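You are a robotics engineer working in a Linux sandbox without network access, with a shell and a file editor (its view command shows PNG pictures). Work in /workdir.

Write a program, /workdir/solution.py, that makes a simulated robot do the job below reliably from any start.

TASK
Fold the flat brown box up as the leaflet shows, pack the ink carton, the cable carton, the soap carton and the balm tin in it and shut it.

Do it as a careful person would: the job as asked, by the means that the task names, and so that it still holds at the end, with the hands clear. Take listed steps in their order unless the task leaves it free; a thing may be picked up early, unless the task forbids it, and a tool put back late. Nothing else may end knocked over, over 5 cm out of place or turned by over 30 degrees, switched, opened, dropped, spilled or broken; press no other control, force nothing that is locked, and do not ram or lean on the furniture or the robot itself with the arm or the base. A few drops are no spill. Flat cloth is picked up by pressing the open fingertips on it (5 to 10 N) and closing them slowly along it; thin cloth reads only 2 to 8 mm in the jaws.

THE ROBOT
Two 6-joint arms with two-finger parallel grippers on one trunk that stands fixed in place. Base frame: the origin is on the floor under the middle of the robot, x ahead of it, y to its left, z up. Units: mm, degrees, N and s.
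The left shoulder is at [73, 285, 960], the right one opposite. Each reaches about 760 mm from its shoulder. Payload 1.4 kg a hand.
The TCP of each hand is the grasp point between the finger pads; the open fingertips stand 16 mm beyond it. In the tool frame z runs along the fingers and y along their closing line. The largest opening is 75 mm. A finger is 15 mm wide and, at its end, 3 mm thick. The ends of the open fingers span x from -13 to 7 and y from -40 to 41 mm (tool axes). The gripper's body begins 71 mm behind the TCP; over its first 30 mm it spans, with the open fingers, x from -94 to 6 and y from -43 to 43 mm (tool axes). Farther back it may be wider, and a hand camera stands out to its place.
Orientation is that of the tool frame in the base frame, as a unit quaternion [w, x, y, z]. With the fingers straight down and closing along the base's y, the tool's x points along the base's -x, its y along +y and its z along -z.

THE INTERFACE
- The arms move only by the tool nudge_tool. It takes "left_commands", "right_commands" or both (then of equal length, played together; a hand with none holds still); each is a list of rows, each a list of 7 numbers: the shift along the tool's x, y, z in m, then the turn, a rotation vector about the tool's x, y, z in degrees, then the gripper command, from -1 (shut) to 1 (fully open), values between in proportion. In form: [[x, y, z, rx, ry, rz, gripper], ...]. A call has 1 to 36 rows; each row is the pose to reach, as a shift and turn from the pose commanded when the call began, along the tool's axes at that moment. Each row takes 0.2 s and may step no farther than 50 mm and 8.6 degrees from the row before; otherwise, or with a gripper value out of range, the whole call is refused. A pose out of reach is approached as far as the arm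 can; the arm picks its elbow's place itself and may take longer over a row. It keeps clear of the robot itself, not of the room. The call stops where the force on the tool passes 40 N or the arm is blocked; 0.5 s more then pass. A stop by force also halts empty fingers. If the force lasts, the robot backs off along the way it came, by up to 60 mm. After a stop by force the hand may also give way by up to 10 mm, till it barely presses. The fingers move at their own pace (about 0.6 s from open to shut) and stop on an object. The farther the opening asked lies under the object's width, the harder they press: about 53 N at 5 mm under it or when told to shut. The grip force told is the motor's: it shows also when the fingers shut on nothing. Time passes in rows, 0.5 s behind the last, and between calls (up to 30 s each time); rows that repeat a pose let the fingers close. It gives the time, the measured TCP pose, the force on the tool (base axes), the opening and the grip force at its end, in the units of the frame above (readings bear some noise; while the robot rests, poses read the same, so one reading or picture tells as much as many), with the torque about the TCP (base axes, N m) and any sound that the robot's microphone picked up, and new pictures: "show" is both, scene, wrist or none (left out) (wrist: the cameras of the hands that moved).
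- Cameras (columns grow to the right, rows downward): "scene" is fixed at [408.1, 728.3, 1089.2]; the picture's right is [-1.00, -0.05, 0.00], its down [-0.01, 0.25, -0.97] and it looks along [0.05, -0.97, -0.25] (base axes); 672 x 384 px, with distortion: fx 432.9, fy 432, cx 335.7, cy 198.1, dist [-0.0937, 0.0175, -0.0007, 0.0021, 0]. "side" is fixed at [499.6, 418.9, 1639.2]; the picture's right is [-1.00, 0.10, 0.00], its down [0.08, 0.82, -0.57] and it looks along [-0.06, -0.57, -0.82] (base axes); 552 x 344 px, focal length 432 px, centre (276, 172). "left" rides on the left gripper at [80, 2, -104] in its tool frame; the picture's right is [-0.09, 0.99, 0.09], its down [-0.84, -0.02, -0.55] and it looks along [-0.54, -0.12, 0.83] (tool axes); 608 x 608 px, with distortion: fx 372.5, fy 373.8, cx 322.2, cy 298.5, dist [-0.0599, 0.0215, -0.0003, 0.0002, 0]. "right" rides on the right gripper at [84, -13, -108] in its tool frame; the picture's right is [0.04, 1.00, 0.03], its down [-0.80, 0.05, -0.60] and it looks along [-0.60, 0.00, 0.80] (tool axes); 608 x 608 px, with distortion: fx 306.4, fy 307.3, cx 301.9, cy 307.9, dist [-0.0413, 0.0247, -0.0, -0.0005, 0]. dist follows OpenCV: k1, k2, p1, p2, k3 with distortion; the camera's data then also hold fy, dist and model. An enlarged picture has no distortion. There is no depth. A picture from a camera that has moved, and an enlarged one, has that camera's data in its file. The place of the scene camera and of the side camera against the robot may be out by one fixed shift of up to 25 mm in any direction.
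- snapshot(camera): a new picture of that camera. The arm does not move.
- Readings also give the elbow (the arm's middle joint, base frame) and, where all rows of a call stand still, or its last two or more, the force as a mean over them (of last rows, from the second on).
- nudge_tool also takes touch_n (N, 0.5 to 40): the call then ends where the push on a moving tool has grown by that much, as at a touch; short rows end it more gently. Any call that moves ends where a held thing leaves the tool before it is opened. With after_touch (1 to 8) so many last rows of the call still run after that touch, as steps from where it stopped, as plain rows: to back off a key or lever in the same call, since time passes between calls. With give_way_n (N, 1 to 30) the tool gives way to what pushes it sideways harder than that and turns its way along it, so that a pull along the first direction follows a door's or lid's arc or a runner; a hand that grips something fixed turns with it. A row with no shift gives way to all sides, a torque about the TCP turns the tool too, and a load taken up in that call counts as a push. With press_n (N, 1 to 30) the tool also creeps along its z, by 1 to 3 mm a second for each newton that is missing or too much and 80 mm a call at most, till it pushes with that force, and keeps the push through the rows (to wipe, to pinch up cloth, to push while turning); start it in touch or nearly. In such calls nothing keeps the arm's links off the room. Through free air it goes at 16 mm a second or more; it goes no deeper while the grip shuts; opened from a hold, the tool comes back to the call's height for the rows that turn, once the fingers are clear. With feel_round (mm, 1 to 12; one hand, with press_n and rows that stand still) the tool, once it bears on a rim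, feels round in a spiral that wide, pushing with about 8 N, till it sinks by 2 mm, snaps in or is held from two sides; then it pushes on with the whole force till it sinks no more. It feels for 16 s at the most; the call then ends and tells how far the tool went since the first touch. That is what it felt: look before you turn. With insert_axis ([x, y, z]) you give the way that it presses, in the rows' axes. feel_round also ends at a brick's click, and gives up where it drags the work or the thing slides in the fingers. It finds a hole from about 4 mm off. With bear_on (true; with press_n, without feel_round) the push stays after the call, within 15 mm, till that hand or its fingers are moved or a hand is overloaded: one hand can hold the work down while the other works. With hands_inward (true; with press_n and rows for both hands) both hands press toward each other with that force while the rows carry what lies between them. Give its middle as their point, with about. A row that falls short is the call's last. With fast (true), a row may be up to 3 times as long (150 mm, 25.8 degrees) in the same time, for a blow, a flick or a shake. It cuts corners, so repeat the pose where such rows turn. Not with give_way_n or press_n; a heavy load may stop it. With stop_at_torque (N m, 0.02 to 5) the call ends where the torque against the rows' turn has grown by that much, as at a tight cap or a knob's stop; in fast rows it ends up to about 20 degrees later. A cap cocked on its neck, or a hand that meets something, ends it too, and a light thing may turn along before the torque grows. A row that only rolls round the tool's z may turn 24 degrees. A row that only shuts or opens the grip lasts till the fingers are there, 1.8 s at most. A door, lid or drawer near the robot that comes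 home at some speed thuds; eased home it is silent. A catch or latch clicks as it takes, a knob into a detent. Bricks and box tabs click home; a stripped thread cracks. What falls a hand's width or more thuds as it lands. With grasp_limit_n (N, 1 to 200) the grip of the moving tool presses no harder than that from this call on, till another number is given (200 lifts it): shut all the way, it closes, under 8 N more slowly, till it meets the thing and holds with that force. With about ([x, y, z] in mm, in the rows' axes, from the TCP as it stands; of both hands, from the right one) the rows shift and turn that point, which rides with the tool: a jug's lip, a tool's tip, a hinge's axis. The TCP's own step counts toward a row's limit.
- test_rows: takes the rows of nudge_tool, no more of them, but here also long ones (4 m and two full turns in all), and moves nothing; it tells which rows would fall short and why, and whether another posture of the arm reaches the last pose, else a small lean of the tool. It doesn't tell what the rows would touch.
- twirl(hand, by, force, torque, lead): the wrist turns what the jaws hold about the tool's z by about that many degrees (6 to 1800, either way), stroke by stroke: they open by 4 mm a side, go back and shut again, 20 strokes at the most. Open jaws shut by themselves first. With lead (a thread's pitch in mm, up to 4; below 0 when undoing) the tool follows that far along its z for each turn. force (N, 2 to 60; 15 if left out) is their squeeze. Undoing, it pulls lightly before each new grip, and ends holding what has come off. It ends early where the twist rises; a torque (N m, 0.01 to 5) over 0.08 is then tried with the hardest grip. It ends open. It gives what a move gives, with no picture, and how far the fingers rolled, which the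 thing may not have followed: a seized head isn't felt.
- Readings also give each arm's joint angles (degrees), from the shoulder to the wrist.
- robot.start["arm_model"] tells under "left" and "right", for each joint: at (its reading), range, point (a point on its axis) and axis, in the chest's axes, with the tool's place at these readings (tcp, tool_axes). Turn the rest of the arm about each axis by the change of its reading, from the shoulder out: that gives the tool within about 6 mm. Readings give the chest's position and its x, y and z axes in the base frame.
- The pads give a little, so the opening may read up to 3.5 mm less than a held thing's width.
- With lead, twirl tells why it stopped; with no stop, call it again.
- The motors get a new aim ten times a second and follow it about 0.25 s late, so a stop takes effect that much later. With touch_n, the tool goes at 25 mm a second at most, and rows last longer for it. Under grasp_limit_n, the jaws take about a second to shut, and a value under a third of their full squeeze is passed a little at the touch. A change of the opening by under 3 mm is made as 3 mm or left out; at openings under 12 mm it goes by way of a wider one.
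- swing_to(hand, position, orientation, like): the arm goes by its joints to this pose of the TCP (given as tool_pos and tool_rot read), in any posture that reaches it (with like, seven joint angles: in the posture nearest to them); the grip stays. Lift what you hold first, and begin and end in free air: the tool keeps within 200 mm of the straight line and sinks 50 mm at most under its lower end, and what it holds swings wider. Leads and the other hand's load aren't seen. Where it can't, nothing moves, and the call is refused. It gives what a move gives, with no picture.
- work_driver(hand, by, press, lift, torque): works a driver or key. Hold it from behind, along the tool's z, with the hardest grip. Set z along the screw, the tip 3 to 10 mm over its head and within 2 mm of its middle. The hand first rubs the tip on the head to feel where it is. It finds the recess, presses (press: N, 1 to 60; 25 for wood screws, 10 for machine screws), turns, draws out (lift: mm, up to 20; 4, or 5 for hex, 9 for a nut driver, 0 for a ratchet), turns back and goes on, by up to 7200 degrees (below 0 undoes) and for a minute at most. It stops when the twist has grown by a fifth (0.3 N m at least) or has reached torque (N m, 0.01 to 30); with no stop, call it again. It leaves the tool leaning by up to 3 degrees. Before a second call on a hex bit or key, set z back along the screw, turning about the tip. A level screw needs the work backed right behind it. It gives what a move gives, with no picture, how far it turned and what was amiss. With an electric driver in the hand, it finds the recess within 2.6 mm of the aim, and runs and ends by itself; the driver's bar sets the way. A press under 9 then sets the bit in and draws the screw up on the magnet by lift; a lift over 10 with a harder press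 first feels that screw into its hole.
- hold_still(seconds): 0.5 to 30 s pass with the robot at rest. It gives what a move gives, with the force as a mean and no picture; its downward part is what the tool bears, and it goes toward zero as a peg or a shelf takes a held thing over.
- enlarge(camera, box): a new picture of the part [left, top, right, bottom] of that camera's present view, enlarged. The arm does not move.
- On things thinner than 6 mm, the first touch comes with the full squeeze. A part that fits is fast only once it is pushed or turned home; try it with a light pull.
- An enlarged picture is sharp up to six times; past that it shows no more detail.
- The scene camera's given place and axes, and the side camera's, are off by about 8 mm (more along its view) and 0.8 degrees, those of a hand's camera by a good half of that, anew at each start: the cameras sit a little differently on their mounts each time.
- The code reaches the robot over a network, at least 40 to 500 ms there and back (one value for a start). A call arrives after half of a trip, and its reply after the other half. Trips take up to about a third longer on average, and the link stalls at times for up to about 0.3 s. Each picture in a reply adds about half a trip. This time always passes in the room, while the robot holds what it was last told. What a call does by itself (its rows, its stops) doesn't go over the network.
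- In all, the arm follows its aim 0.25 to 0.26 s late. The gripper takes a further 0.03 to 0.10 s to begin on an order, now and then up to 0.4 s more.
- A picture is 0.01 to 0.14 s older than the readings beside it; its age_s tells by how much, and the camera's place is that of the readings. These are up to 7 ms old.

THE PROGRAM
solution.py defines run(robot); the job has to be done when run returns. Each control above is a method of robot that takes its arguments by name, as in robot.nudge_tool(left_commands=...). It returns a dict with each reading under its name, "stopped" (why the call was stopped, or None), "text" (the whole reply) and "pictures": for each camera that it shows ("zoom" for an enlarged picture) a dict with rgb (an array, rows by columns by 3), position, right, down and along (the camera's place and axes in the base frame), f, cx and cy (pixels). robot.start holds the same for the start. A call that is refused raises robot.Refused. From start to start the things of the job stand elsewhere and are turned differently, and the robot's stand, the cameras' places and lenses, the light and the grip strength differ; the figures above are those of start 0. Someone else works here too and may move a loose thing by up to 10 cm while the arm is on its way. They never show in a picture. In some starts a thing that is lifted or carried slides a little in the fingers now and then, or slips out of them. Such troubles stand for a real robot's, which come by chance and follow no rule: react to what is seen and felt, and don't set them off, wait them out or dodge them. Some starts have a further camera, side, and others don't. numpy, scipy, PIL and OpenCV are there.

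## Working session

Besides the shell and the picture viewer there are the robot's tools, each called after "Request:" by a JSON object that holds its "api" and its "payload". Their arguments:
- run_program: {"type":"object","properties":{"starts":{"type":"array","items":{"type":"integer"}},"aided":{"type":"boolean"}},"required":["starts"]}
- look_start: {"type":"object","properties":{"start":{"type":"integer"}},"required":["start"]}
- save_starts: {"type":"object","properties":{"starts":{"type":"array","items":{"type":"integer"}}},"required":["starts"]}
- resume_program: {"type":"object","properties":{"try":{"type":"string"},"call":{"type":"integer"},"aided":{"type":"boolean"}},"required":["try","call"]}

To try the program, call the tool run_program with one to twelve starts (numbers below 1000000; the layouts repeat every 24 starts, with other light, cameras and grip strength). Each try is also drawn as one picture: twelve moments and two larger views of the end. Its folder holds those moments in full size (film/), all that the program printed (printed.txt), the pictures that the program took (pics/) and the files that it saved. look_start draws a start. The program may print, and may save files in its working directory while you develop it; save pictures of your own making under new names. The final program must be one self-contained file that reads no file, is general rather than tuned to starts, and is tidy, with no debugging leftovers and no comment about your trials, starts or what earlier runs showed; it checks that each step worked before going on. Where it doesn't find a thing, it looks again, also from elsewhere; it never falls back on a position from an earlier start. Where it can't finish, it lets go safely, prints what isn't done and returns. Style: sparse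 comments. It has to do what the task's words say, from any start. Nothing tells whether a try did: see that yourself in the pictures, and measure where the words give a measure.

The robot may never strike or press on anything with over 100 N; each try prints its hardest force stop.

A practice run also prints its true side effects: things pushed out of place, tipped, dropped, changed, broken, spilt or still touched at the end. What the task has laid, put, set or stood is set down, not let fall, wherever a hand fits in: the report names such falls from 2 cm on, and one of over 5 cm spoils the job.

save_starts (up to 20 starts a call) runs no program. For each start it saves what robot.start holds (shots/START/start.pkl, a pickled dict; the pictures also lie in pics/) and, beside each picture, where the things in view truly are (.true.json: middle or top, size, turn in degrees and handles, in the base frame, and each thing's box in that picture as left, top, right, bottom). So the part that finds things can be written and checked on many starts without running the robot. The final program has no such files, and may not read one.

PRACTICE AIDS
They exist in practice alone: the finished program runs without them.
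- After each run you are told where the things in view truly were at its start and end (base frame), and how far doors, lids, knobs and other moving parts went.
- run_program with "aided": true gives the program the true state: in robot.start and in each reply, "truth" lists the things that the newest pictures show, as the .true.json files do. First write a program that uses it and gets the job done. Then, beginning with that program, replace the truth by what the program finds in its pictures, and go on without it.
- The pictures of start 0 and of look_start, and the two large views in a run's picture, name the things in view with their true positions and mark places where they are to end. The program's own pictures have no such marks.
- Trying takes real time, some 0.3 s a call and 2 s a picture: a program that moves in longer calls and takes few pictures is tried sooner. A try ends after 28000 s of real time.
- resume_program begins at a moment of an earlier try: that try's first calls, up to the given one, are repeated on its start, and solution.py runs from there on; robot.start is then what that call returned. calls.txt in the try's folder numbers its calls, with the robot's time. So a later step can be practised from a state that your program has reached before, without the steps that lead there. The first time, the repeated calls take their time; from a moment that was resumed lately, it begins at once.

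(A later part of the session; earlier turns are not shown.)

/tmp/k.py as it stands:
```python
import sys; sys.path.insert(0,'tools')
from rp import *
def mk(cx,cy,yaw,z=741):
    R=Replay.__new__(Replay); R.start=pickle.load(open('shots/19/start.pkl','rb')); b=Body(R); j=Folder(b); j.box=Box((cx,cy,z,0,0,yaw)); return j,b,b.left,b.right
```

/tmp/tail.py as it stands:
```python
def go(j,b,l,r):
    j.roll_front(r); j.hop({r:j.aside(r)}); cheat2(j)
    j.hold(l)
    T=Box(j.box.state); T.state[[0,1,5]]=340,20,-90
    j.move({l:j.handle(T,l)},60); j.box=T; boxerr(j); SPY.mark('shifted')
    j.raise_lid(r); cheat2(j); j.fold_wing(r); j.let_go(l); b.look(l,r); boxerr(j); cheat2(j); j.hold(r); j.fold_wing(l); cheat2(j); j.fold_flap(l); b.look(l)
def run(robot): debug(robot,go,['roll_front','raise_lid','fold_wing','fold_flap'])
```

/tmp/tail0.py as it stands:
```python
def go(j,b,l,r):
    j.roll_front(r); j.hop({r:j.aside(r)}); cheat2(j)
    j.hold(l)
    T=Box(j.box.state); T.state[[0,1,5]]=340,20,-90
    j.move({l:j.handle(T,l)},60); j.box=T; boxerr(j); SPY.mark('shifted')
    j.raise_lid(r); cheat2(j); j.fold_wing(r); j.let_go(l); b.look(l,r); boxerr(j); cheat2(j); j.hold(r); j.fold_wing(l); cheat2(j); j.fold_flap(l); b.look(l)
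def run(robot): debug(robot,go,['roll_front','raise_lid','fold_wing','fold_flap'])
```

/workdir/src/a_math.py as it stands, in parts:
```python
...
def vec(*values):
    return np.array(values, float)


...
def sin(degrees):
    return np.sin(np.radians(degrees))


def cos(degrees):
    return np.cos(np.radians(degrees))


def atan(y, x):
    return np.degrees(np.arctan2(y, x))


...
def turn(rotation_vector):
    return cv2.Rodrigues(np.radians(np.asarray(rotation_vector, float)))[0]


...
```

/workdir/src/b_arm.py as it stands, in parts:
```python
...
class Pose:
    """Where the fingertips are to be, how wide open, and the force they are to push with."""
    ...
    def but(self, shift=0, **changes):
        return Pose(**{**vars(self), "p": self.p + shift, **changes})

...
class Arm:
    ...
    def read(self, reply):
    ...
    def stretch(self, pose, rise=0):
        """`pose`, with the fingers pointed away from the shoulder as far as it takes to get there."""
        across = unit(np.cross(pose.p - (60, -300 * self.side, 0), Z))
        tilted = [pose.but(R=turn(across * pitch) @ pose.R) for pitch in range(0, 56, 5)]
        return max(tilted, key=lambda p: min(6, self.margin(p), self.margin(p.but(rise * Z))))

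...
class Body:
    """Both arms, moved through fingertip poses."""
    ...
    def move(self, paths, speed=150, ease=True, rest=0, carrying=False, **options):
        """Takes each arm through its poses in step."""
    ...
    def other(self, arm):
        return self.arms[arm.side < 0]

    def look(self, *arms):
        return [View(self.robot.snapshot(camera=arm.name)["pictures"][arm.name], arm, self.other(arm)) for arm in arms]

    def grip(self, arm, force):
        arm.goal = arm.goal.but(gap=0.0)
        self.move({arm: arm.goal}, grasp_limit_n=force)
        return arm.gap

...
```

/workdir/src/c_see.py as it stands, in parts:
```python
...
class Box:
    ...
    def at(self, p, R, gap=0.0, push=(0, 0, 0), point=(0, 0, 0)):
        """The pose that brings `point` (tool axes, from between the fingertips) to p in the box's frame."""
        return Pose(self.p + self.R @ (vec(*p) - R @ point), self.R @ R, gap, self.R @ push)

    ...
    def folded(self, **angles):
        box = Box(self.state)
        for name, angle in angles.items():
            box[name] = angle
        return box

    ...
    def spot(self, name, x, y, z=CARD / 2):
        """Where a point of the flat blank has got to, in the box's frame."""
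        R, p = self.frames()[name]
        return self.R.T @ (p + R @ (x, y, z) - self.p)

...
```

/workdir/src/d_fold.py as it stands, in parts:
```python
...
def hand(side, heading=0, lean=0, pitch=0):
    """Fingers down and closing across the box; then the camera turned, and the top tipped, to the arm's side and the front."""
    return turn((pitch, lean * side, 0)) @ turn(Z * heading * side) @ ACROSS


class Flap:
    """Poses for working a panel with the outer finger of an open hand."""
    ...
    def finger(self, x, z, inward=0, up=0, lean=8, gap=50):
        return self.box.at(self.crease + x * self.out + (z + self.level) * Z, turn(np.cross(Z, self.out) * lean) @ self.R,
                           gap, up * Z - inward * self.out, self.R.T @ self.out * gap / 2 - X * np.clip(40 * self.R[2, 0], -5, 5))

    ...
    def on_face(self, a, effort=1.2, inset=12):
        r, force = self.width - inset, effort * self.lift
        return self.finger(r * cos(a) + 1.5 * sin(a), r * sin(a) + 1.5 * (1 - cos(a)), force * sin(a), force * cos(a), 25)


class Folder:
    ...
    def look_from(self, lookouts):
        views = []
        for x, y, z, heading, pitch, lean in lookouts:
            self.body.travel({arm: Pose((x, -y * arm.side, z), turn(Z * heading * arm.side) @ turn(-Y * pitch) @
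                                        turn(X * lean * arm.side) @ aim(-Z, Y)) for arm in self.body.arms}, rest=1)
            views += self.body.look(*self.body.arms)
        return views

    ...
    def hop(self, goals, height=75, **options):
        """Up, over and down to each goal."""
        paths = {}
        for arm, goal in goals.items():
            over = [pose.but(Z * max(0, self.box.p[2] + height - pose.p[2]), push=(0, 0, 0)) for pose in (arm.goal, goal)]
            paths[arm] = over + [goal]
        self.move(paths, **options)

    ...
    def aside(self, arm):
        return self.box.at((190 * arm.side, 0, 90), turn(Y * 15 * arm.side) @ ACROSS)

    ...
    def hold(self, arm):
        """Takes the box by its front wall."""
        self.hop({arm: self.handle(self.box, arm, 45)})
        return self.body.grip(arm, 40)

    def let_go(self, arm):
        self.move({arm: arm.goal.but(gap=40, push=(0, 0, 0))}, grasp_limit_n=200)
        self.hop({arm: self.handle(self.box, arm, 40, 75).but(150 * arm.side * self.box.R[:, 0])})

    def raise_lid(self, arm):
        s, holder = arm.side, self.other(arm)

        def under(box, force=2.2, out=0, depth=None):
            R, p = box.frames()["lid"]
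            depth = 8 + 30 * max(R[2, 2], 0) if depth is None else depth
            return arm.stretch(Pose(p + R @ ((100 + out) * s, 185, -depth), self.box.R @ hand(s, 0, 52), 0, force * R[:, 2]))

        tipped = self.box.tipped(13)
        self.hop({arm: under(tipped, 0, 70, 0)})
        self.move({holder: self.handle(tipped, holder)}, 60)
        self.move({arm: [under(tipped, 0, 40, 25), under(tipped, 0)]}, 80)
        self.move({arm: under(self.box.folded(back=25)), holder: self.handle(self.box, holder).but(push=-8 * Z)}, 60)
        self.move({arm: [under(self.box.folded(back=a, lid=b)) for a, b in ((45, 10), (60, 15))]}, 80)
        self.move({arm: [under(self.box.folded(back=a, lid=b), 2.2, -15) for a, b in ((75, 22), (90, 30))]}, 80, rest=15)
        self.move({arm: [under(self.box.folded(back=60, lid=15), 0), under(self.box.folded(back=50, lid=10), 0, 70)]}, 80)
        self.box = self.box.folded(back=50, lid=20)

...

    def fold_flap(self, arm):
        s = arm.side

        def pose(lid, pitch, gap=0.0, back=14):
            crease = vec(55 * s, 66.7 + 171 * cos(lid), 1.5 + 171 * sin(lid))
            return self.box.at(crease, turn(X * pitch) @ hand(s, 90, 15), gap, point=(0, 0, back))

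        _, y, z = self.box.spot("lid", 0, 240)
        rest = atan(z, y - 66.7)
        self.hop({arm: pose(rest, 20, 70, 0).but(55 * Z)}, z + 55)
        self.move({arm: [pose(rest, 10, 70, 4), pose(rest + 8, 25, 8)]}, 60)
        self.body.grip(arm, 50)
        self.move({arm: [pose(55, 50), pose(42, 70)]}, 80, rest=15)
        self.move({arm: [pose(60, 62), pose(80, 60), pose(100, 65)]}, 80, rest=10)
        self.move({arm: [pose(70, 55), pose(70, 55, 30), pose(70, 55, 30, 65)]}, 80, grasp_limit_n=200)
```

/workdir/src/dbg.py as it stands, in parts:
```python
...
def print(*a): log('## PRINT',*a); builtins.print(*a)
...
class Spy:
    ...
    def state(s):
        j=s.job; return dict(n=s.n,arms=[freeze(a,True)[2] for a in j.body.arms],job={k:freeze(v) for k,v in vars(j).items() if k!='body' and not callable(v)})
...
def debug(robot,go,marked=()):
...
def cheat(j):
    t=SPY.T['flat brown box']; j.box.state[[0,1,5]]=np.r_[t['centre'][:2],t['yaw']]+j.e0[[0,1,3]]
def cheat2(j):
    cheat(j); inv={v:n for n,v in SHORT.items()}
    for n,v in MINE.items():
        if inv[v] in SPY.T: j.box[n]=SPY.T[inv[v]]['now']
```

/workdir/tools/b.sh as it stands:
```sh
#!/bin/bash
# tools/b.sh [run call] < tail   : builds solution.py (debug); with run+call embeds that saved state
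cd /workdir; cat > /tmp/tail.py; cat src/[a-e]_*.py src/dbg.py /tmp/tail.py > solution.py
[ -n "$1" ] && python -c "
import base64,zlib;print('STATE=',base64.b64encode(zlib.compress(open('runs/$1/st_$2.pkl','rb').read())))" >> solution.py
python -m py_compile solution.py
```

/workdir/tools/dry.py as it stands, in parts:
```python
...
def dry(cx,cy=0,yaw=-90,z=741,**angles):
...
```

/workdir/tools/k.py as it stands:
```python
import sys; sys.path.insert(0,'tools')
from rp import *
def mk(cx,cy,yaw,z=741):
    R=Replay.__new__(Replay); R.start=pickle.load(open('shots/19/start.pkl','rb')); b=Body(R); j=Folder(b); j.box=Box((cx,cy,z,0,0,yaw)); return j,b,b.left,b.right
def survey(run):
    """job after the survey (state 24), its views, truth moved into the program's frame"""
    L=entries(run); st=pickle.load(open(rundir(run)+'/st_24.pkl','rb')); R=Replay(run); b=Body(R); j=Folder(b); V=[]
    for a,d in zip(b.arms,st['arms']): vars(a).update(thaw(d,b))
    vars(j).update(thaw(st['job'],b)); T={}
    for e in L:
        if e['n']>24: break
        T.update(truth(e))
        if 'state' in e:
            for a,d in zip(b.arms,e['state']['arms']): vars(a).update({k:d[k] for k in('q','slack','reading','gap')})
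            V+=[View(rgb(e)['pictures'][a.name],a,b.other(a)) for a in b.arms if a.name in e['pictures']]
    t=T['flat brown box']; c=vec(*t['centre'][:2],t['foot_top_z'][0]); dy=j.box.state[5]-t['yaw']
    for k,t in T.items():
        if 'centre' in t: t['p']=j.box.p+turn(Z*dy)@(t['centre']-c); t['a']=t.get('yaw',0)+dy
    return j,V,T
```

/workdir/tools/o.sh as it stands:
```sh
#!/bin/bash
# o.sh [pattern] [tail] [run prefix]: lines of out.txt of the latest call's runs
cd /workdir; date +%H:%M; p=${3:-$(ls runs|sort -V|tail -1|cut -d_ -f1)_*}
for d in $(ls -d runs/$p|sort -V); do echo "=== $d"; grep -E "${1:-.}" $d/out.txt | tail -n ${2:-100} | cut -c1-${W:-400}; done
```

```bash
cd /workdir && tools/o.sh | sed -E 's/S[LR]89 //g; s/F90 T8. I9. //'
```

```text
10:35
=== runs/038_start19
112 roll_front R 53,-141,64 d 3,-1,-2 f 2,-4,9 g50 | 398,27,742,-88,0 eBL83 eBR85 F48 T54 I13
113 roll_front R 51,-56,24 d 1,2,1 f -1,-1,-6 g34 | 398,27,742,-88,0 SL90 SR90 eBL83 eBR85 F90 T98 I52
114 roll_front R 52,-61,26 d 2,6,0 f -1,-1,-1 g18 | 398,27,742,-88,0 SL90 SR90 eBL83 eBR85 F90 T70 I103
115 roll_front R 52,-62,19 d 2,0,0 f 1,-1,4 g11 | 398,27,742,-88,0 SL90 SR90 eBL83 eBR85 F90 T80 I99
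## > 115 roll_front heard: click, click
116 roll_front R 51,-55,77 d 1,0,0 f -1,0,-2 g60 | 398,27,742,-88,0 SL90 SR90 eBL83 eBR85 F90 T80 I99
## 116 304s roll_front(right) | 398,27,742,-88,0 SL90 SR90 eBL83 eBR85 F90 T80 I99
117 hop R 190,-1,90 d 0,-1,0 f 0,0,0 g0 | 398,27,742,-88,0 SL90 SR90 eBL83 eBR85 F90 T80 I99
118 hold/hop L -55,-65,28 d 0,-2,-2 f -3,0,7 g45 | 394,30,742,-88,0 SL90 SR90 eBL83 eBR85 F90 T80 I99
119 hold/grip L -55,-64,28 d 0,-1,-2 f -2,0,3 g9 | 396,30,743,-88,0 SL90 SR90 eBL83 eBR85 F90 T80 I100
120  L -53,-122,29 d -2,-1,-1 f 1,0,-1 g9 | 337,26,743,-89,0 SL90 SR90 eBL83 eBR85 F90 T80 I100
## box 340,20,741,-90 err [ 2.7 -6.8  0.  -0.5] sup 0.00 SL90 SR90 eFL90 eFR90 eBL83 eBR85 F90 T80 I99
## 120 316s shifted | 337,26,743,-89,0 SL90 SR90 eBL83 eBR85 F90 T80 I100
121 raise_lid/hop R 171,178,56 d 1,-1,-1 f -1,0,0 g0 | 339,24,744,-89,0 SL90 SR90 eBL83 eBR85 F90 T80 I100
122 raise_lid L -56,-73,29 d -1,-3,-1 f -1,0,2 g9 | 333,24,756,-89,12 SL90 SR90 eBL83 eBR85 F90 T80 I100
123 raise_lid R 101,187,21 d 1,0,0 f 0,0,0 g0 | 336,26,757,-89,12 SL90 eBL83 eBR85 F90 T80 I100
124 raise_lid L -58,-61,27 d -3,2,-3 f -2,-1,-2 g9 R 102,187,18 d 2,-2,0 f -1,-1,1 g0 | 343,26,745,-89,2 SL90 eBL83 eBR85 F90 T81 I100 B12 L7 wR6
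125 raise_lid R 105,122,103 d 5,-4,-4 f -3,-1,0 g0 | 343,26,746,-88,3 SR90 eBL88 eBR88 L9 wR7
126 raise_lid R 88,41,114 d 3,0,-2 f -3,-2,-3 g0 | 339,23,745,-91,2 SR90 eBL90 eBR90 L24 wR2
127 raise_lid R 171,153,86 d 1,-1,-1 f -2,0,-1 g0 | 339,23,744,-91,1 SR90 eBL86 eBR86 B44 L10
## 127 337s raise_lid(right) | 339,23,744,-91,1 SR90 eBL86 eBR86 B44 L10
128 fold_wing/hop R 154,155,149 d 2,0,-1 f 0,0,0 g74 | 339,23,743,-91,1 SR90 eBL86 B44 L10
129 fold_wing R 119,83,134 d 1,3,0 f 0,0,-1 g9 | 338,23,743,-91,0 SR90 eBL88 eBR88 L14 wR2
130 fold_wing/grip R 119,81,134 d 1,1,0 f 0,0,1 g2 | 338,24,743,-91,0 SR90 eBL88 eBR88 L16 wR8
131 fold_wing R 82,59,134 d -1,1,0 f 0,-1,3 g2 | 339,24,743,-90,0 SR90 eBL88 eBR88 L17 wR109
132 fold_wing R 103,58,134 d 0,-1,0 f 0,0,0 g2 | 339,23,743,-91,0 SR90 eBL88 eBR88 L17 wR66
133 fold_wing R 115,59,169 d 0,-2,-1 f 1,-1,3 g40 | 339,23,743,-91,0 SR90 eBL86 eBR86 B41 L9 wR61
134 fold_wing R 192,-4,148 d 2,-4,-2 f 1,1,3 g0 | 339,23,743,-91,0 SR90 eBL86 eBR86 B41 wR61
## 134 363s fold_wing(right) | 339,23,743,-91,0 SR90 eBL86 eBR86 B41 L9? wR61
135 let_go L -53,-68,26 d -3,-4,-4 f -2,1,5 g38 | 335,25,742,-90,0 SR90 eBL86 eBR86 B41 wR61
136 let_go/hop L -205,-65,74 d 0,-2,-1 f -1,0,2 g38 | 335,25,742,-90,0 SR90 eBL86 eBR86 L9 wR61
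## box 339,24,741,-91 err [ 4. -2.  0. -1.] sup 0.00 SR90 eFL90 eFR90 eBL86 eBR86 B44 L10 wR63
139 hold/hop R 59,-64,28 d 4,-1,-2 f -1,0,-2 g44 | 335,25,742,-90,0 SR90 eFR90 eBL86 eBR86 B41 wR61
140 hold/grip R 56,-64,28 d 1,-1,-2 f 4,-1,7 g9 | 333,25,743,-90,0 SR90 eFR90 eBL86 eBR86 B40 wR61
141 fold_wing/hop L -151,161,144 d 0,-1,0 f -1,0,1 g75 | 333,25,743,-90,0 SR90 eFR90 eBR86 B40
142 fold_wing L -119,83,134 d 0,3,0 f -2,-1,5 g9 | 332,25,743,-90,0 SR90 eFR90 eBL88 eBR88 L15 wL2
143 fold_wing/grip L -119,81,134 d 0,1,0 f -2,0,5 g2 | 333,26,743,-90,0 SR90 eFR90 eBL88 eBR88 L19 wL8
144 fold_wing L -83,59,133 d 0,0,-1 f 0,1,-3 g2 | 333,25,742,-90,0 SR90 eFR90 eBL88 eBR88 L19 fl-2 wL109
145 fold_wing L -103,58,134 d 0,-1,0 f 0,0,1 g2 | 332,26,743,-90,0 SR90 eFR90 eBL88 eBR88 L18 wL65
146 fold_wing L -115,59,169 d 0,-2,-1 f 0,0,1 g40 | 332,26,743,-90,0 SR90 eFR90 eBL86 eBR86 B42 wL61
147 fold_wing L -189,-3,149 d 1,-3,-1 f -1,1,2 g0 | 332,26,743,-90,0 SR90 eFR90 eBL86 eBR86 B42 wL61
## 147 400s fold_wing(left) | 332,26,743,-90,0 SR90 eFR90 eBL86 eBR86 B42 L18? wL61 wR61?
148 fold_flap/hop L -56,166,198 d -1,2,1 f 0,0,-1 g70 | 332,26,743,-90,0 SR90 eFR90 eBR86 B42 L9 wL61
149 fold_flap L -59,139,165 d -1,0,-1 f 0,-1,2 g8 | 332,26,743,-90,0 SR90 eFR90 eBR86 B42 L9 wL61
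150 fold_flap/grip L -59,139,166 d 0,1,-1 f 0,-1,1 g0 | 332,26,743,-90,0 SR90 eFR90 eBR86 B42 L9 wL61
151 fold_flap L -60,181,118 d -1,0,-3 f -1,-4,2 g0 | 332,26,743,-90,0 SR90 eFR90 eBL85 eBR85 L9 wL61
152 fold_flap L -59,25,175 d -1,1,-1 f 0,-1,0 g0 | 332,26,743,-90,0 SR90 eFR90 eBL85 eBR85 B38 wL61
153 fold_flap L -71,73,197 d 1,0,-1 f -1,-4,3 g30 | 332,26,743,-90,0 SR90 eFR90 eBR85 B38 L9 wL61
## 153 423s fold_flap(left) | 332,26,743,-90,0 SR90 eFR90 eBL85? eBR85 B38 L9 wL61 wR61?
## 154 423s end | 332,26,743,-90,0 SR90 eFR90 eBL85? eBR85 B38 L9 wL61 wR61?
```

```bash
cd /workdir
python - <<'E'
s=open('src/d_fold.py').read()
a=s.index("    def fold_flap")
s=s[:a]+'''    def fold_flap(self, arm):
        s = arm.side

        def pose(lid, pitch, gap=0.0, back=14):
            crease = vec(55 * s, 66.7 + 171.5 * cos(lid), 1.5 + 171.5 * sin(lid))
            return self.box.at(crease, turn(X * pitch) @ hand(s, 90, 15), gap, point=(0, 0, back))

        edge = self.box.spot("flap", 55 * s, 281.5)
        rest = atan(edge[2], edge[1] - 66.7)
        over = [self.box.at(edge, turn(X * 18) @ hand(s, 90, 15), 75, point=(0, -22 * s, back)) for back in (35, -28)]
        self.hop({arm: over[0]}, 170)
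        self.move({arm: [over[1], pose(rest + 18, 14, 70, 20), pose(rest + 32, 18, 8)]}, 80)
        self.body.grip(arm, 50)
        self.move({arm: [pose(65, 40), pose(45, 45), pose(30, 45), pose(15, 45), pose(0, 42)]}, 80, rest=15)
        self.move({arm: [pose(0, 35, 12), pose(0, 35, 12, 60)]}, 80, grasp_limit_n=200)
        self.box = self.box.folded(back=0, lid=0, flap=75)

    def crease_flap(self, arm):
        s = arm.side

        def pose(a, pitch, effort=1.0):
            R, along, across = hand(s, 0, 10, pitch), vec(0, cos(a), sin(a)), vec(0, -sin(a), cos(a))
            lower = along if a > 90 + pitch else -R[:, 2]
            return self.box.at(vec(10 * s, 240, 1.5) + 41.5 * along - 1.5 * across - 11 * lower, R, 0,
                               effort * (7 * across - 3 * along), (5, 0, 0))

        start = pose(72, 35, 0).but(self.box.R @ (0, 20, 0))
        self.hop({arm: start})
        self.move({arm: [pose(72, 35, 0), pose(90, 33, 0.4), pose(110, 30, 0.7), pose(130, 26), pose(150, 22), pose(174, 20, 1.2)]}, 60, rest=15)
        self.move({arm: [pose(150, 22, 0), pose(120, 28, 0), pose(95, 32, 0), pose(95, 32, 0).but(40 * Z)]}, 80)
        self.box["flap"] = 100

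    def crease_wings(self):
        flaps = [Flap(self.box, arm, (92 * arm.side, 190), X * arm.side, 42.5, hand(arm.side, pitch=15), 3.6) for arm in self.body.arms]
        self.hop({flap.arm: flap.finger(38, 20, lean=25) for flap in flaps})
        self.move({flap.arm: [flap.on_face(a, min(1.2, (a - 55) / 45)) for a in np.linspace(60, 174, 7)] for flap in flaps}, 60, rest=15)
        self.move({flap.arm: [flap.on_face(130, 0), flap.on_face(95, 0), flap.on_face(70, 0, 0)] for flap in flaps}, 80)
        for s in (-1, 1):
            self.box["wing", s] = 95

    def shut(self, arm):
        s, stop = arm.side, self.other(arm)

        def pose(back, lid, force, lift=0):
            box, a = self.box.folded(back=back, lid=lid), back + lid
            R, along, across = hand(s, 0, 28), vec(0, cos(a), sin(a)), vec(0, -sin(a), cos(a))
            lower = along if a > 90 else Z
            return self.box.at(box.spot("lid", 10 * s, 240, -lift) - 20 * lower, R, 0, force, (5, 0, 0))

        self.hop({stop: self.box.at((0, -72, 22), turn(X * 25) @ hand(-s, 90, 38))})
        back, lid = self.box["back"], self.box["lid"]
        self.hop({arm: arm.stretch(pose(back, lid, (0, 0, 0)).but(self.box.R @ (0, 12, 0)), 45)}, 165)
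        self.move({arm: [pose(back, lid, (0, 0, 0)), pose(58, 17, (0, -1, -1)), pose(70, 25, (0, -1, -2)), pose(80, 35, (0, -1.5, -2.5))]}, 60)
        self.move({arm: [pose(86, 45, (0, -2, -2.5))]}, 60)
        self.move({arm: [pose(88, 58, (0, -2, -2.5))]}, 60)
        self.move({arm: [pose(87, 70, (0, -2, -2.5))]}, 60)
        self.move({arm: [pose(86, 80, (0, -2, -2.5))]}, 40)
        self.move({arm: [pose(90, 90, (0, -3, -8))]}, 40, rest=10)
'''
s=s.replace('''            return arm.stretch(Pose(p + R @ ((100 + out) * s, 185, -depth)''','''            return arm.stretch(Pose(p + R @ ((inset + out) * s, 185, -depth)''')
s=s.replace('''        s, holder = arm.side, self.other(arm)

        def under''','''        s, holder = arm.side, self.other(arm)
        inset = 72 if self.box["wing", s] > 45 else 100

        def under''')
open('src/d_fold.py','w').write(s)
E
cat > /tmp/t.py <<'E'
import sys; sys.path.insert(0,'/workdir/tools')
from dry import *
j,b,l,r=dry(334,24,S=89,e=87,F=90,T=82,I=98,B=42,L=9,w=61)
j.hold(r); j.fold_flap(l); j.crease_flap(l); j.let_go(r); j.crease_wings(); j.hop({r:j.aside(r)}); j.hold(l); j.raise_lid(r); j.box=j.box.folded(back=44,lid=10); j.let_go(l); j.shut(r); print(b.robot.t)
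E
python /tmp/t.py | sed -E 's/[LR]f:(F|T|I|eF.)=[0-9] ?//g'
```

```text
1 hold/hop r:34plat  
2 hold/grip r:34plat  
3 fold_flap/hop l:25J3  
4 fold_flap l:25J3  Lf:fl=6
5 fold_flap/grip l:38J3  
6 fold_flap l:40J3  Lf:L=0 Lf:fl=0 Lb:L=0 Lb:fl=0 Lb:wL=2 Lc:wL=0 Lm:L=0 Lc:L=0 Lm:fl=6 Lw:wL=6 Lj:wL=6
7 fold_flap l:38J3  Lf:L=0 Lb:L=0 Lm:L=0 Lc:L=0 Lb:fl=0 Lm:fl=0 Lb:wL=0 Lc:wL=0 Lw:wL=4 Lj:wL=4 Lf:fl=0 Lf:wL=0
8 crease_flap/hop l:15J3  
9 crease_flap l:19J3  Lf:fl=0 Lf:L=5
10 crease_flap l:19J3  Lf:fl=7
11 let_go r:34plat  
12 let_go/hop r:28plat  
13 crease_wings/hop l:22J3 r:27J3  
14 crease_wings l:27J3 r:23J3 gap 28 fB-fA Lf:wL=2 Rf:wR=2 Lf:L=5 Lf:fl=5 Rf:L=5 Rf:fl=5
15 crease_wings l:27J3 r:24J3 gap 44 fB-fA Lf:wL=4 Rf:wR=4
16 hop r:26J3  
17 hold/hop l:28J3  
18 hold/grip l:28plat  
19 raise_lid/hop r:20J3  
20 raise_lid l:16plat  
21 raise_lid r:18J3  Rf:wR=0
22 raise_lid r:17J3 l:18plat  Rf:wR=0
23 raise_lid r:19J3  Rf:wR=0
24 raise_lid r:34J3  
25 raise_lid r:25J3  
26 let_go l:28plat  
27 let_go/hop l:24J6  
28 shut/hop l:7plat  
29 shut/hop r:14J3  Rf:L=6 Rf:fl=6Traceback (most recent call last):
  File "/tmp/t.py", line 4, in <module>
    j.hold(r); j.fold_flap(l); j.crease_flap(l); j.let_go(r); j.crease_wings(); j.hop({r:j.aside(r)}); j.hold(l); j.raise_lid(r); j.box=j.box.folded(back=44,lid=10); j.let_go(l); j.shut(r); print(b.robot.t)
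                                                                                                                                                                                   ~~~~~~^^^
  File "<string>", line 1085, in shut
  File "<string>", line 255, in move
rp.Failed: the right hand cannot reach [516.  14. 856.]
```

```bash
cd /workdir && python - <<'E'
s=open('src/d_fold.py').read()
s=s.replace("inset = 72 if","inset = 62 if")
s=s.replace('''            return self.box.at(box.spot("lid", 10 * s, 240, -lift) - 20 * lower, R, 0, force, (5, 0, 0))''','''            return arm.stretch(self.box.at(box.spot("lid", 10 * s, 240, -lift) - 20 * lower, R, 0, force, (5, 0, 0)))''')
open('src/d_fold.py','w').write(s)
E
python /tmp/t.py | sed -E 's/[LR]f:(F|T|I|eF.)=[0-9] ?//g' | tail -9
tools/b.sh 038_start19 147 <<'E'
def go(j,b,l,r):
    j.box=j.box.folded(back=42,lid=9); j.box.state[[0,1,5]]=np.r_[332,26,-90]+j.e0[[0,1,3]]
    j.fold_flap(l); cheat(j); j.crease_flap(l); j.let_go(r); b.look(r); cheat(j); j.crease_wings(); j.hop({r:j.aside(r)}); cheat(j); j.hold(l); j.raise_lid(r); j.let_go(l); b.look(l,r); cheat2(j); j.shut(r)
    j.hop({r:j.aside(r),l:j.aside(l)},160); SPY.hold_still(seconds=3); j.look_from([(330, 190, 870, -40, -30, 40)])
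def run(robot): debug(robot,go,['crease_flap','crease_wings','raise_lid','fold_wing','fold_flap','shut'])
E
```

```text
28 shut/hop l:7plat  
29 shut/hop r:14J3  Rf:L=6 Rf:fl=6
30 shut r:14J3  Rf:L=0 Rf:fl=0
31 shut r:34J3  
32 shut r:39J3  
33 shut r:42J3  
34 shut r:44J3 gap 40 body-cam 
35 shut r:41plat gap 24 body-cam 
109.39999999999999
```

Request:
{"api": "resume_program", "payload": {"try": "038_start19", "call": 147, "aided": true}}

```text
start 19: the program ran to its end; ended at 423 s after 6 calls; force stops 0; side effects: flat box front is still touched; flat box inner is still touched; flat box flap is still touched; picture: runs/039_start19/film.png
truly, at the start (base frame, mm): flat brown box middle [431.0, 29.0, 742.0], turned -87.0 degrees; ink carton middle [458.0, 304.0, 750.0], turned -101.0 degrees; flat brown box inside top [433.0, 30.0, 744.0], turned -87.0 degrees; cable carton middle [485.0, -168.0, 749.0], turned -94.0 degrees; soap carton middle [331.0, 285.0, 750.0], turned -9.0 degrees; balm tin middle [356.0, -170.0, 750.0], turned -111.0 degrees; flat brown box right front ear middle [345.0, -96.0, 742.0], turned to -0.0 degrees (shut 90.0, open 0.0); flat brown box left front ear middle [333.0, 146.0, 742.0], turned to -0.0 degrees (shut 90.0, open 0.0); flat brown box inner wall middle [283.0, 22.0, 742.0], turned to -0.0 degrees (shut 90.0, open 0.0); flat brown box wall top middle [311.0, 24.0, 742.0], turned to -0.0 degrees (shut 90.0, open 0.0); flat brown box front wall middle [339.0, 25.0, 742.0], turned to -0.0 degrees (shut 90.0, open 0.0); flat brown box left side middle [425.0, 151.0, 742.0], turned to 0.0 degrees (shut 90.0, open 0.0); flat brown box right side middle [437.0, -92.0, 742.0], turned to 0.0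 degrees (shut 90.0, open 0.0); flat brown box left back ear middle [516.0, 155.0, 742.0], turned to 0.0 degrees (shut 90.0, open 0.0); flat brown box right back ear middle [528.0, -87.0, 742.0], turned to 0.0 degrees (shut 90.0, open 0.0); flat brown box back wall middle [523.0, 34.0, 742.0], turned to -0.0 degrees (shut 90.0, open 0.0)
truly, at the end (base frame, mm): flat brown box middle [333.0, 27.0, 744.0], turned -85.0 degrees; ink carton middle [458.0, 304.0, 750.0], turned -101.0 degrees; cable carton middle [485.0, -168.0, 749.0], turned -94.0 degrees; soap carton middle [331.0, 285.0, 750.0], turned -9.0 degrees; balm tin middle [356.0, -170.0, 750.0], turned -111.0 degrees; flat brown box right front ear middle [275.0, -46.0, 768.0], turned to 89.6 degrees (shut 90.0, open 0.0); flat brown box lid flap middle [568.0, 50.0, 786.0], turned to 87.3 degrees (shut 90.0, open 0.0); flat brown box wall top middle [268.0, 21.0, 793.0], turned to 81.7 degrees (shut 90.0, open 0.0); flat brown box inner wall middle [272.0, 21.0, 769.0], turned to 98.8 degrees (shut 90.0, open 0.0); flat brown box front wall middle [266.0, 21.0, 768.0], turned to 89.6 degrees (shut 90.0, open 0.0); flat brown box right side middle [341.0, -69.0, 769.0], turned to 89.5 degrees (shut 90.0, open 0.0); flat brown box left lid wing middle [500.0, 145.0, 773.0], turned to 60.7 degrees (shut 90.0, open 0.0); flat brown box lid middle [509.0, 44.0, 757.0], turned to 5.8 degrees (shut 90.0, open 0.0); flat brown box right back ear middle [404.0, -35.0, 771.0], turned to 84.8 degrees (shut 90.0, open 0.0); flat brown box back wall middle [424.0, 36.0, 747.0], turned to 1.2 degrees (shut 90.0, open 0.0); flat brown box right lid wing middle [520.0, -57.0, 773.0], turned to 60.8 degrees (shut 90.0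, open 0.0)
truly, parts that move: flat brown box right front ear turns from 90 (shut) to 0 (open) degrees: -0 at the start, -0 to 89.6 on the way, 89.6 at the end; flat brown box left front ear turns from 90 (shut) to 0 (open) degrees: -0 at the start, -0 to -0 on the way, -0 at the end; flat brown box inner wall turns from 90 (shut) to 0 (open) degrees: -0 at the start, -0 to 103.2 on the way, 98.8 at the end; flat brown box wall top turns from 90 (shut) to 0 (open) degrees: -0 at the start, -0 to 98.1 on the way, 81.7 at the end; flat brown box front wall turns from 90 (shut) to 0 (open) degrees: -0 at the start, -0 to 90.5 on the way, 89.6 at the end; flat brown box left side turns from 90 (shut) to 0 (open) degrees: 0 at the start, 0 to 90 on the way, 89.3 at the end; flat brown box right side turns from 90 (shut) to 0 (open) degrees: 0 at the start, 0 to 90 on the way, 89.5 at the end; flat brown box left back ear turns from 90 (shut) to 0 (open) degrees: 0 at the start, 0 to 90.1 on the way, 83.1 at the end
exception
```

```bash
cd /workdir && cat > tools/l.sh <<'E'
#!/bin/bash
/workdir/tools/o.sh "$@" | sed -E 's/S[LR](89|90) //g; s/F(89|90) T8. I(9.|100) ?//; s/e[FB][LR](8[3-9]|90) //g'
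E
chmod +x tools/l.sh; tools/l.sh
```

```text
10:42
=== runs/039_start19
148 fold_flap/hop L -64,178,189 d 0,2,0 f 0,-1,2 g73 | 332,26,743,-90,0 B42 L9 wL61
149 fold_flap L -57,98,190 d 2,10,6 f 0,-1,-3 g8 | 332,26,742,-90,0 B65 L21 fl12 wL61 wR61
150 fold_flap/grip L -57,95,189 d 2,7,6 f 0,0,-4 g2 | 332,27,743,-90,0 B65 L19 fl25 wL61 wR61
151 fold_flap L -55,233,17 d 4,4,6 f 0,2,-3 g2 | 337,26,744,-90,0 B-3 L2 fl133 wL61
152 fold_flap L -67,211,53 d 4,6,4 f -1,-3,2 g12 | 327,30,743,-88,0 B6 L9 fl112 wL61
## 152 420s fold_flap(left) | 327,30,743,-88,0 SL89? B6 L9 fl112 wL61 wR61?
153 crease_flap/hop L -59,243,53 d -50,-42,18 f 6,6,-8 g18 | 333,27,744,-85,1 L6 fl87 wL61 wR61
## > 153 crease_flap/hop stopped in row 16 (left hand): the arm was blocked; the commanded pose is now the measured one
## EXC <run_path>.Failed: stopped in row 16 (left hand): the arm was blocked; the commanded pose is now the measured one [('go', 1178), ('w', 1158), ('crease_flap', 1060), ('hop', 869), ('move', 256), ('play', 273)]
## 153 423s end | 333,27,744,-85,1 SL89? eBL83? L6 fl87 wL61 wR61
```

```bash
cd /workdir && python - <<'E'
s=open('src/d_fold.py').read()
s=s.replace('''        self.move({arm: [pose(0, 35, 12), pose(0, 35, 12, 60)]}, 80, grasp_limit_n=200)
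''','''        free = pose(0, 27, 48, 20).but(10 * self.box.R[:, 1])
        self.move({arm: [pose(0, 30, 25), free, free.but(self.box.R @ (0, 5, 55))]}, 80, grasp_limit_n=200)
''')
open('src/d_fold.py','w').write(s)
E
python /tmp/t.py | sed -E 's/[LR]f:(F|T|I|eF.)=[0-9] ?//g' | sed -n 7,8p | cut -c1-40; cp /tmp/tail.py /tmp/tail0.py; tools/b.sh 038_start19 147 < /tmp/tail0.py
```

```text
7 fold_flap l:29J3  Lf:L=0 Lb:L=0 Lm:L=0
8 crease_flap/hop l:15J3  
```

Request:
{"api": "resume_program", "payload": {"try": "038_start19", "call": 147, "aided": true}}

```text
start 19: the program ran to its end; ended at 453 s after 15 calls; force stops 0; side effects: flat box front is still touched; picture: runs/040_start19/film.png
truly, at the start (base frame, mm): flat brown box middle [431.0, 29.0, 742.0], turned -87.0 degrees; ink carton middle [458.0, 304.0, 750.0], turned -101.0 degrees; flat brown box inside top [433.0, 30.0, 744.0], turned -87.0 degrees; cable carton middle [485.0, -168.0, 749.0], turned -94.0 degrees; soap carton middle [331.0, 285.0, 750.0], turned -9.0 degrees; balm tin middle [356.0, -170.0, 750.0], turned -111.0 degrees; flat brown box right front ear middle [345.0, -96.0, 742.0], turned to -0.0 degrees (shut 90.0, open 0.0); flat brown box left front ear middle [333.0, 146.0, 742.0], turned to -0.0 degrees (shut 90.0, open 0.0); flat brown box inner wall middle [283.0, 22.0, 742.0], turned to -0.0 degrees (shut 90.0, open 0.0); flat brown box wall top middle [311.0, 24.0, 742.0], turned to -0.0 degrees (shut 90.0, open 0.0); flat brown box front wall middle [339.0, 25.0, 742.0], turned to -0.0 degrees (shut 90.0, open 0.0); flat brown box left side middle [425.0, 151.0, 742.0], turned to 0.0 degrees (shut 90.0, open 0.0); flat brown box right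 side middle [437.0, -92.0, 742.0], turned to 0.0 degrees (shut 90.0, open 0.0); flat brown box left back ear middle [516.0, 155.0, 742.0], turned to 0.0 degrees (shut 90.0, open 0.0); flat brown box right back ear middle [528.0, -87.0, 742.0], turned to 0.0 degrees (shut 90.0, open 0.0); flat brown box back wall middle [523.0, 34.0, 742.0], turned to -0.0 degrees (shut 90.0, open 0.0)
truly, at the end (base frame, mm): flat brown box middle [259.0, 1.0, 751.0], turned -65.0 degrees; ink carton middle [458.0, 304.0, 750.0], turned -101.0 degrees; flat brown box inside top [260.0, 2.0, 752.0], turned -65.0 degrees; cable carton middle [485.0, -168.0, 749.0], turned -94.0 degrees; soap carton middle [331.0, 285.0, 750.0], turned -9.0 degrees; balm tin middle [356.0, -170.0, 750.0], turned -111.0 degrees; flat brown box lid flap middle [475.0, 102.0, 787.0], turned to 74.8 degrees (shut 90.0, open 0.0); flat brown box right side middle [303.0, -85.0, 776.0], turned to 89.5 degrees (shut 90.0, open 0.0); flat brown box lid middle [419.0, 76.0, 756.0], turned to 7.2 degrees (shut 90.0, open 0.0); flat brown box right front ear middle [233.0, -86.0, 785.0], turned to 89.6 degrees (shut 90.0, open 0.0); flat brown box left lid wing middle [376.0, 167.0, 772.0], turned to 60.7 degrees (shut 90.0, open 0.0); flat brown box right lid wing middle [462.0, -16.0, 772.0], turned to 60.8 degrees (shut 90.0, open 0.0); flat brown box right back ear middle [350.0, -32.0, 768.0], turned to 84.7 degrees (shut 90.0, open 0.0); flat brown box wall top middle [208.0, -23.0, 810.0], turned to 81.2 degrees (shut 90.0, open 0.0); flat brown box inner wall middle [208.0, -23.0, 785.0], turned to 97.8 degrees (shut 90.0, open 0.0); flat brown box front wall middle [202.0, -26.0, 785.0], turned to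 89.5 degrees (shut 90.0, open 0.0)
truly, parts that move: flat brown box right front ear turns from 90 (shut) to 0 (open) degrees: -0 at the start, -0 to 90 on the way, 89.6 at the end; flat brown box left front ear turns from 90 (shut) to 0 (open) degrees: -0 at the start, -0 to -0 on the way, -0 at the end; flat brown box inner wall turns from 90 (shut) to 0 (open) degrees: -0 at the start, -0 to 99.2 on the way, 97.8 at the end; flat brown box wall top turns from 90 (shut) to 0 (open) degrees: -0 at the start, -0 to 81.8 on the way, 81.2 at the end; flat brown box front wall turns from 90 (shut) to 0 (open) degrees: -0 at the start, -0 to 90.5 on the way, 89.5 at the end; flat brown box left side turns from 90 (shut) to 0 (open) degrees: 0 at the start, 0 to 89.3 on the way, 89.3 at the end; flat brown box right side turns from 90 (shut) to 0 (open) degrees: 0 at the start, 0 to 89.5 on the way, 89.5 at the end; flat brown box left back ear turns from 90 (shut) to 0 (open) degrees: 0 at the start, 0 to 85.6 on the way, 82.9 at the end
exception
```

```bash
cd /workdir && tools/l.sh
```

```text
10:44
=== runs/040_start19
148 fold_flap/hop L -64,178,189 d 0,2,0 f 0,0,0 g73 | 332,26,743,-90,0 B42 L9 wL61
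149 fold_flap L -57,98,190 d 1,9,6 f 0,0,-4 g8 | 332,26,743,-90,0 B65 L22 fl12 wL61
150 fold_flap/grip L -57,96,188 d 1,7,5 f 0,0,-3 g2 | 333,26,743,-90,0 B64 L21 fl25 wL61
151 fold_flap L -55,232,17 d 4,3,6 f 0,3,-4 g2 | 337,25,744,-90,0 B-2 L2 fl133 wL61
152 fold_flap L -59,243,72 d 1,-1,-1 f 0,0,1 g48 | 335,25,743,-90,0 L5 fl75 wL61
## 152 420s fold_flap(left) | 335,25,743,-90,0 SL89? B-2? L5 fl75 wL61
153 crease_flap/hop L -7,283,33 d 1,-2,-1 f 0,0,0 g0 | 335,25,743,-90,0 L5 fl75 wL61 wR61
154 crease_flap L -20,236,6 d -10,22,-1 f 1,-1,-5 g0 | 321,28,743,-88,0 L4 fl112 wL61 wR61
155 crease_flap L -10,249,75 d -2,1,-1 f 0,0,-1 g0 | 327,28,743,-89,0 L8 fl75 wL61 wR61
## 155 433s crease_flap(left) | 327,28,743,-89,0 SL89? eBL83? B-2? L8 fl75 wL61 wR61
156 let_go R 54,-67,29 d -1,-4,-1 f 3,0,3 g38 | 327,28,742,-89,0 L8 fl75 wL61 wR61
157 let_go/hop R 206,-63,75 d 1,0,0 f -6,1,-11 g38 | 327,28,742,-89,0 T81 B8 L8 fl75 wL61 wR61
159 crease_wings/hop L -109,193,29 d -1,-1,-3 f 1,0,-2 g51 R 110,194,31 d 2,-1,-1 f 0,0,0 g50 | 285,3,742,-70,0 B10 L7 fl75 wL61 wR61
160 crease_wings L -46,193,13 d -6,-1,-5 f 0,0,-1 g51 R 47,189,11 d 8,-6,-6 f -1,0,-2 g50 | 259,1,752,-65,8 B10 L7 fl75 wL61 wR61
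161 crease_wings L -86,192,52 d 0,-3,-1 f 0,0,1 g51 R 86,193,50 d 0,-2,-2 f 0,0,0 g50 | 259,1,751,-65,8 B10 L7 fl75 wL61 wR61
## 161 450s crease_wings() | 259,1,751,-65,8 SL89? F90? T81? I98? B10 L7 fl75 wL61 wR61
162 hop R 190,-1,89 d 0,-1,-1 f -1,0,-2 g0 | 259,1,751,-65,8 L7 fl75 wL61 wR61
## EXC <run_path>.Failed: the left hand cannot reach [179.  26. 771.] [('go', 1179), ('hold', 990), ('hop', 869), ('move', 255)]
## 162 452s end | 259,1,751,-65,8 SL89? eBL83? B10? L7 fl75 wL61 wR61
```

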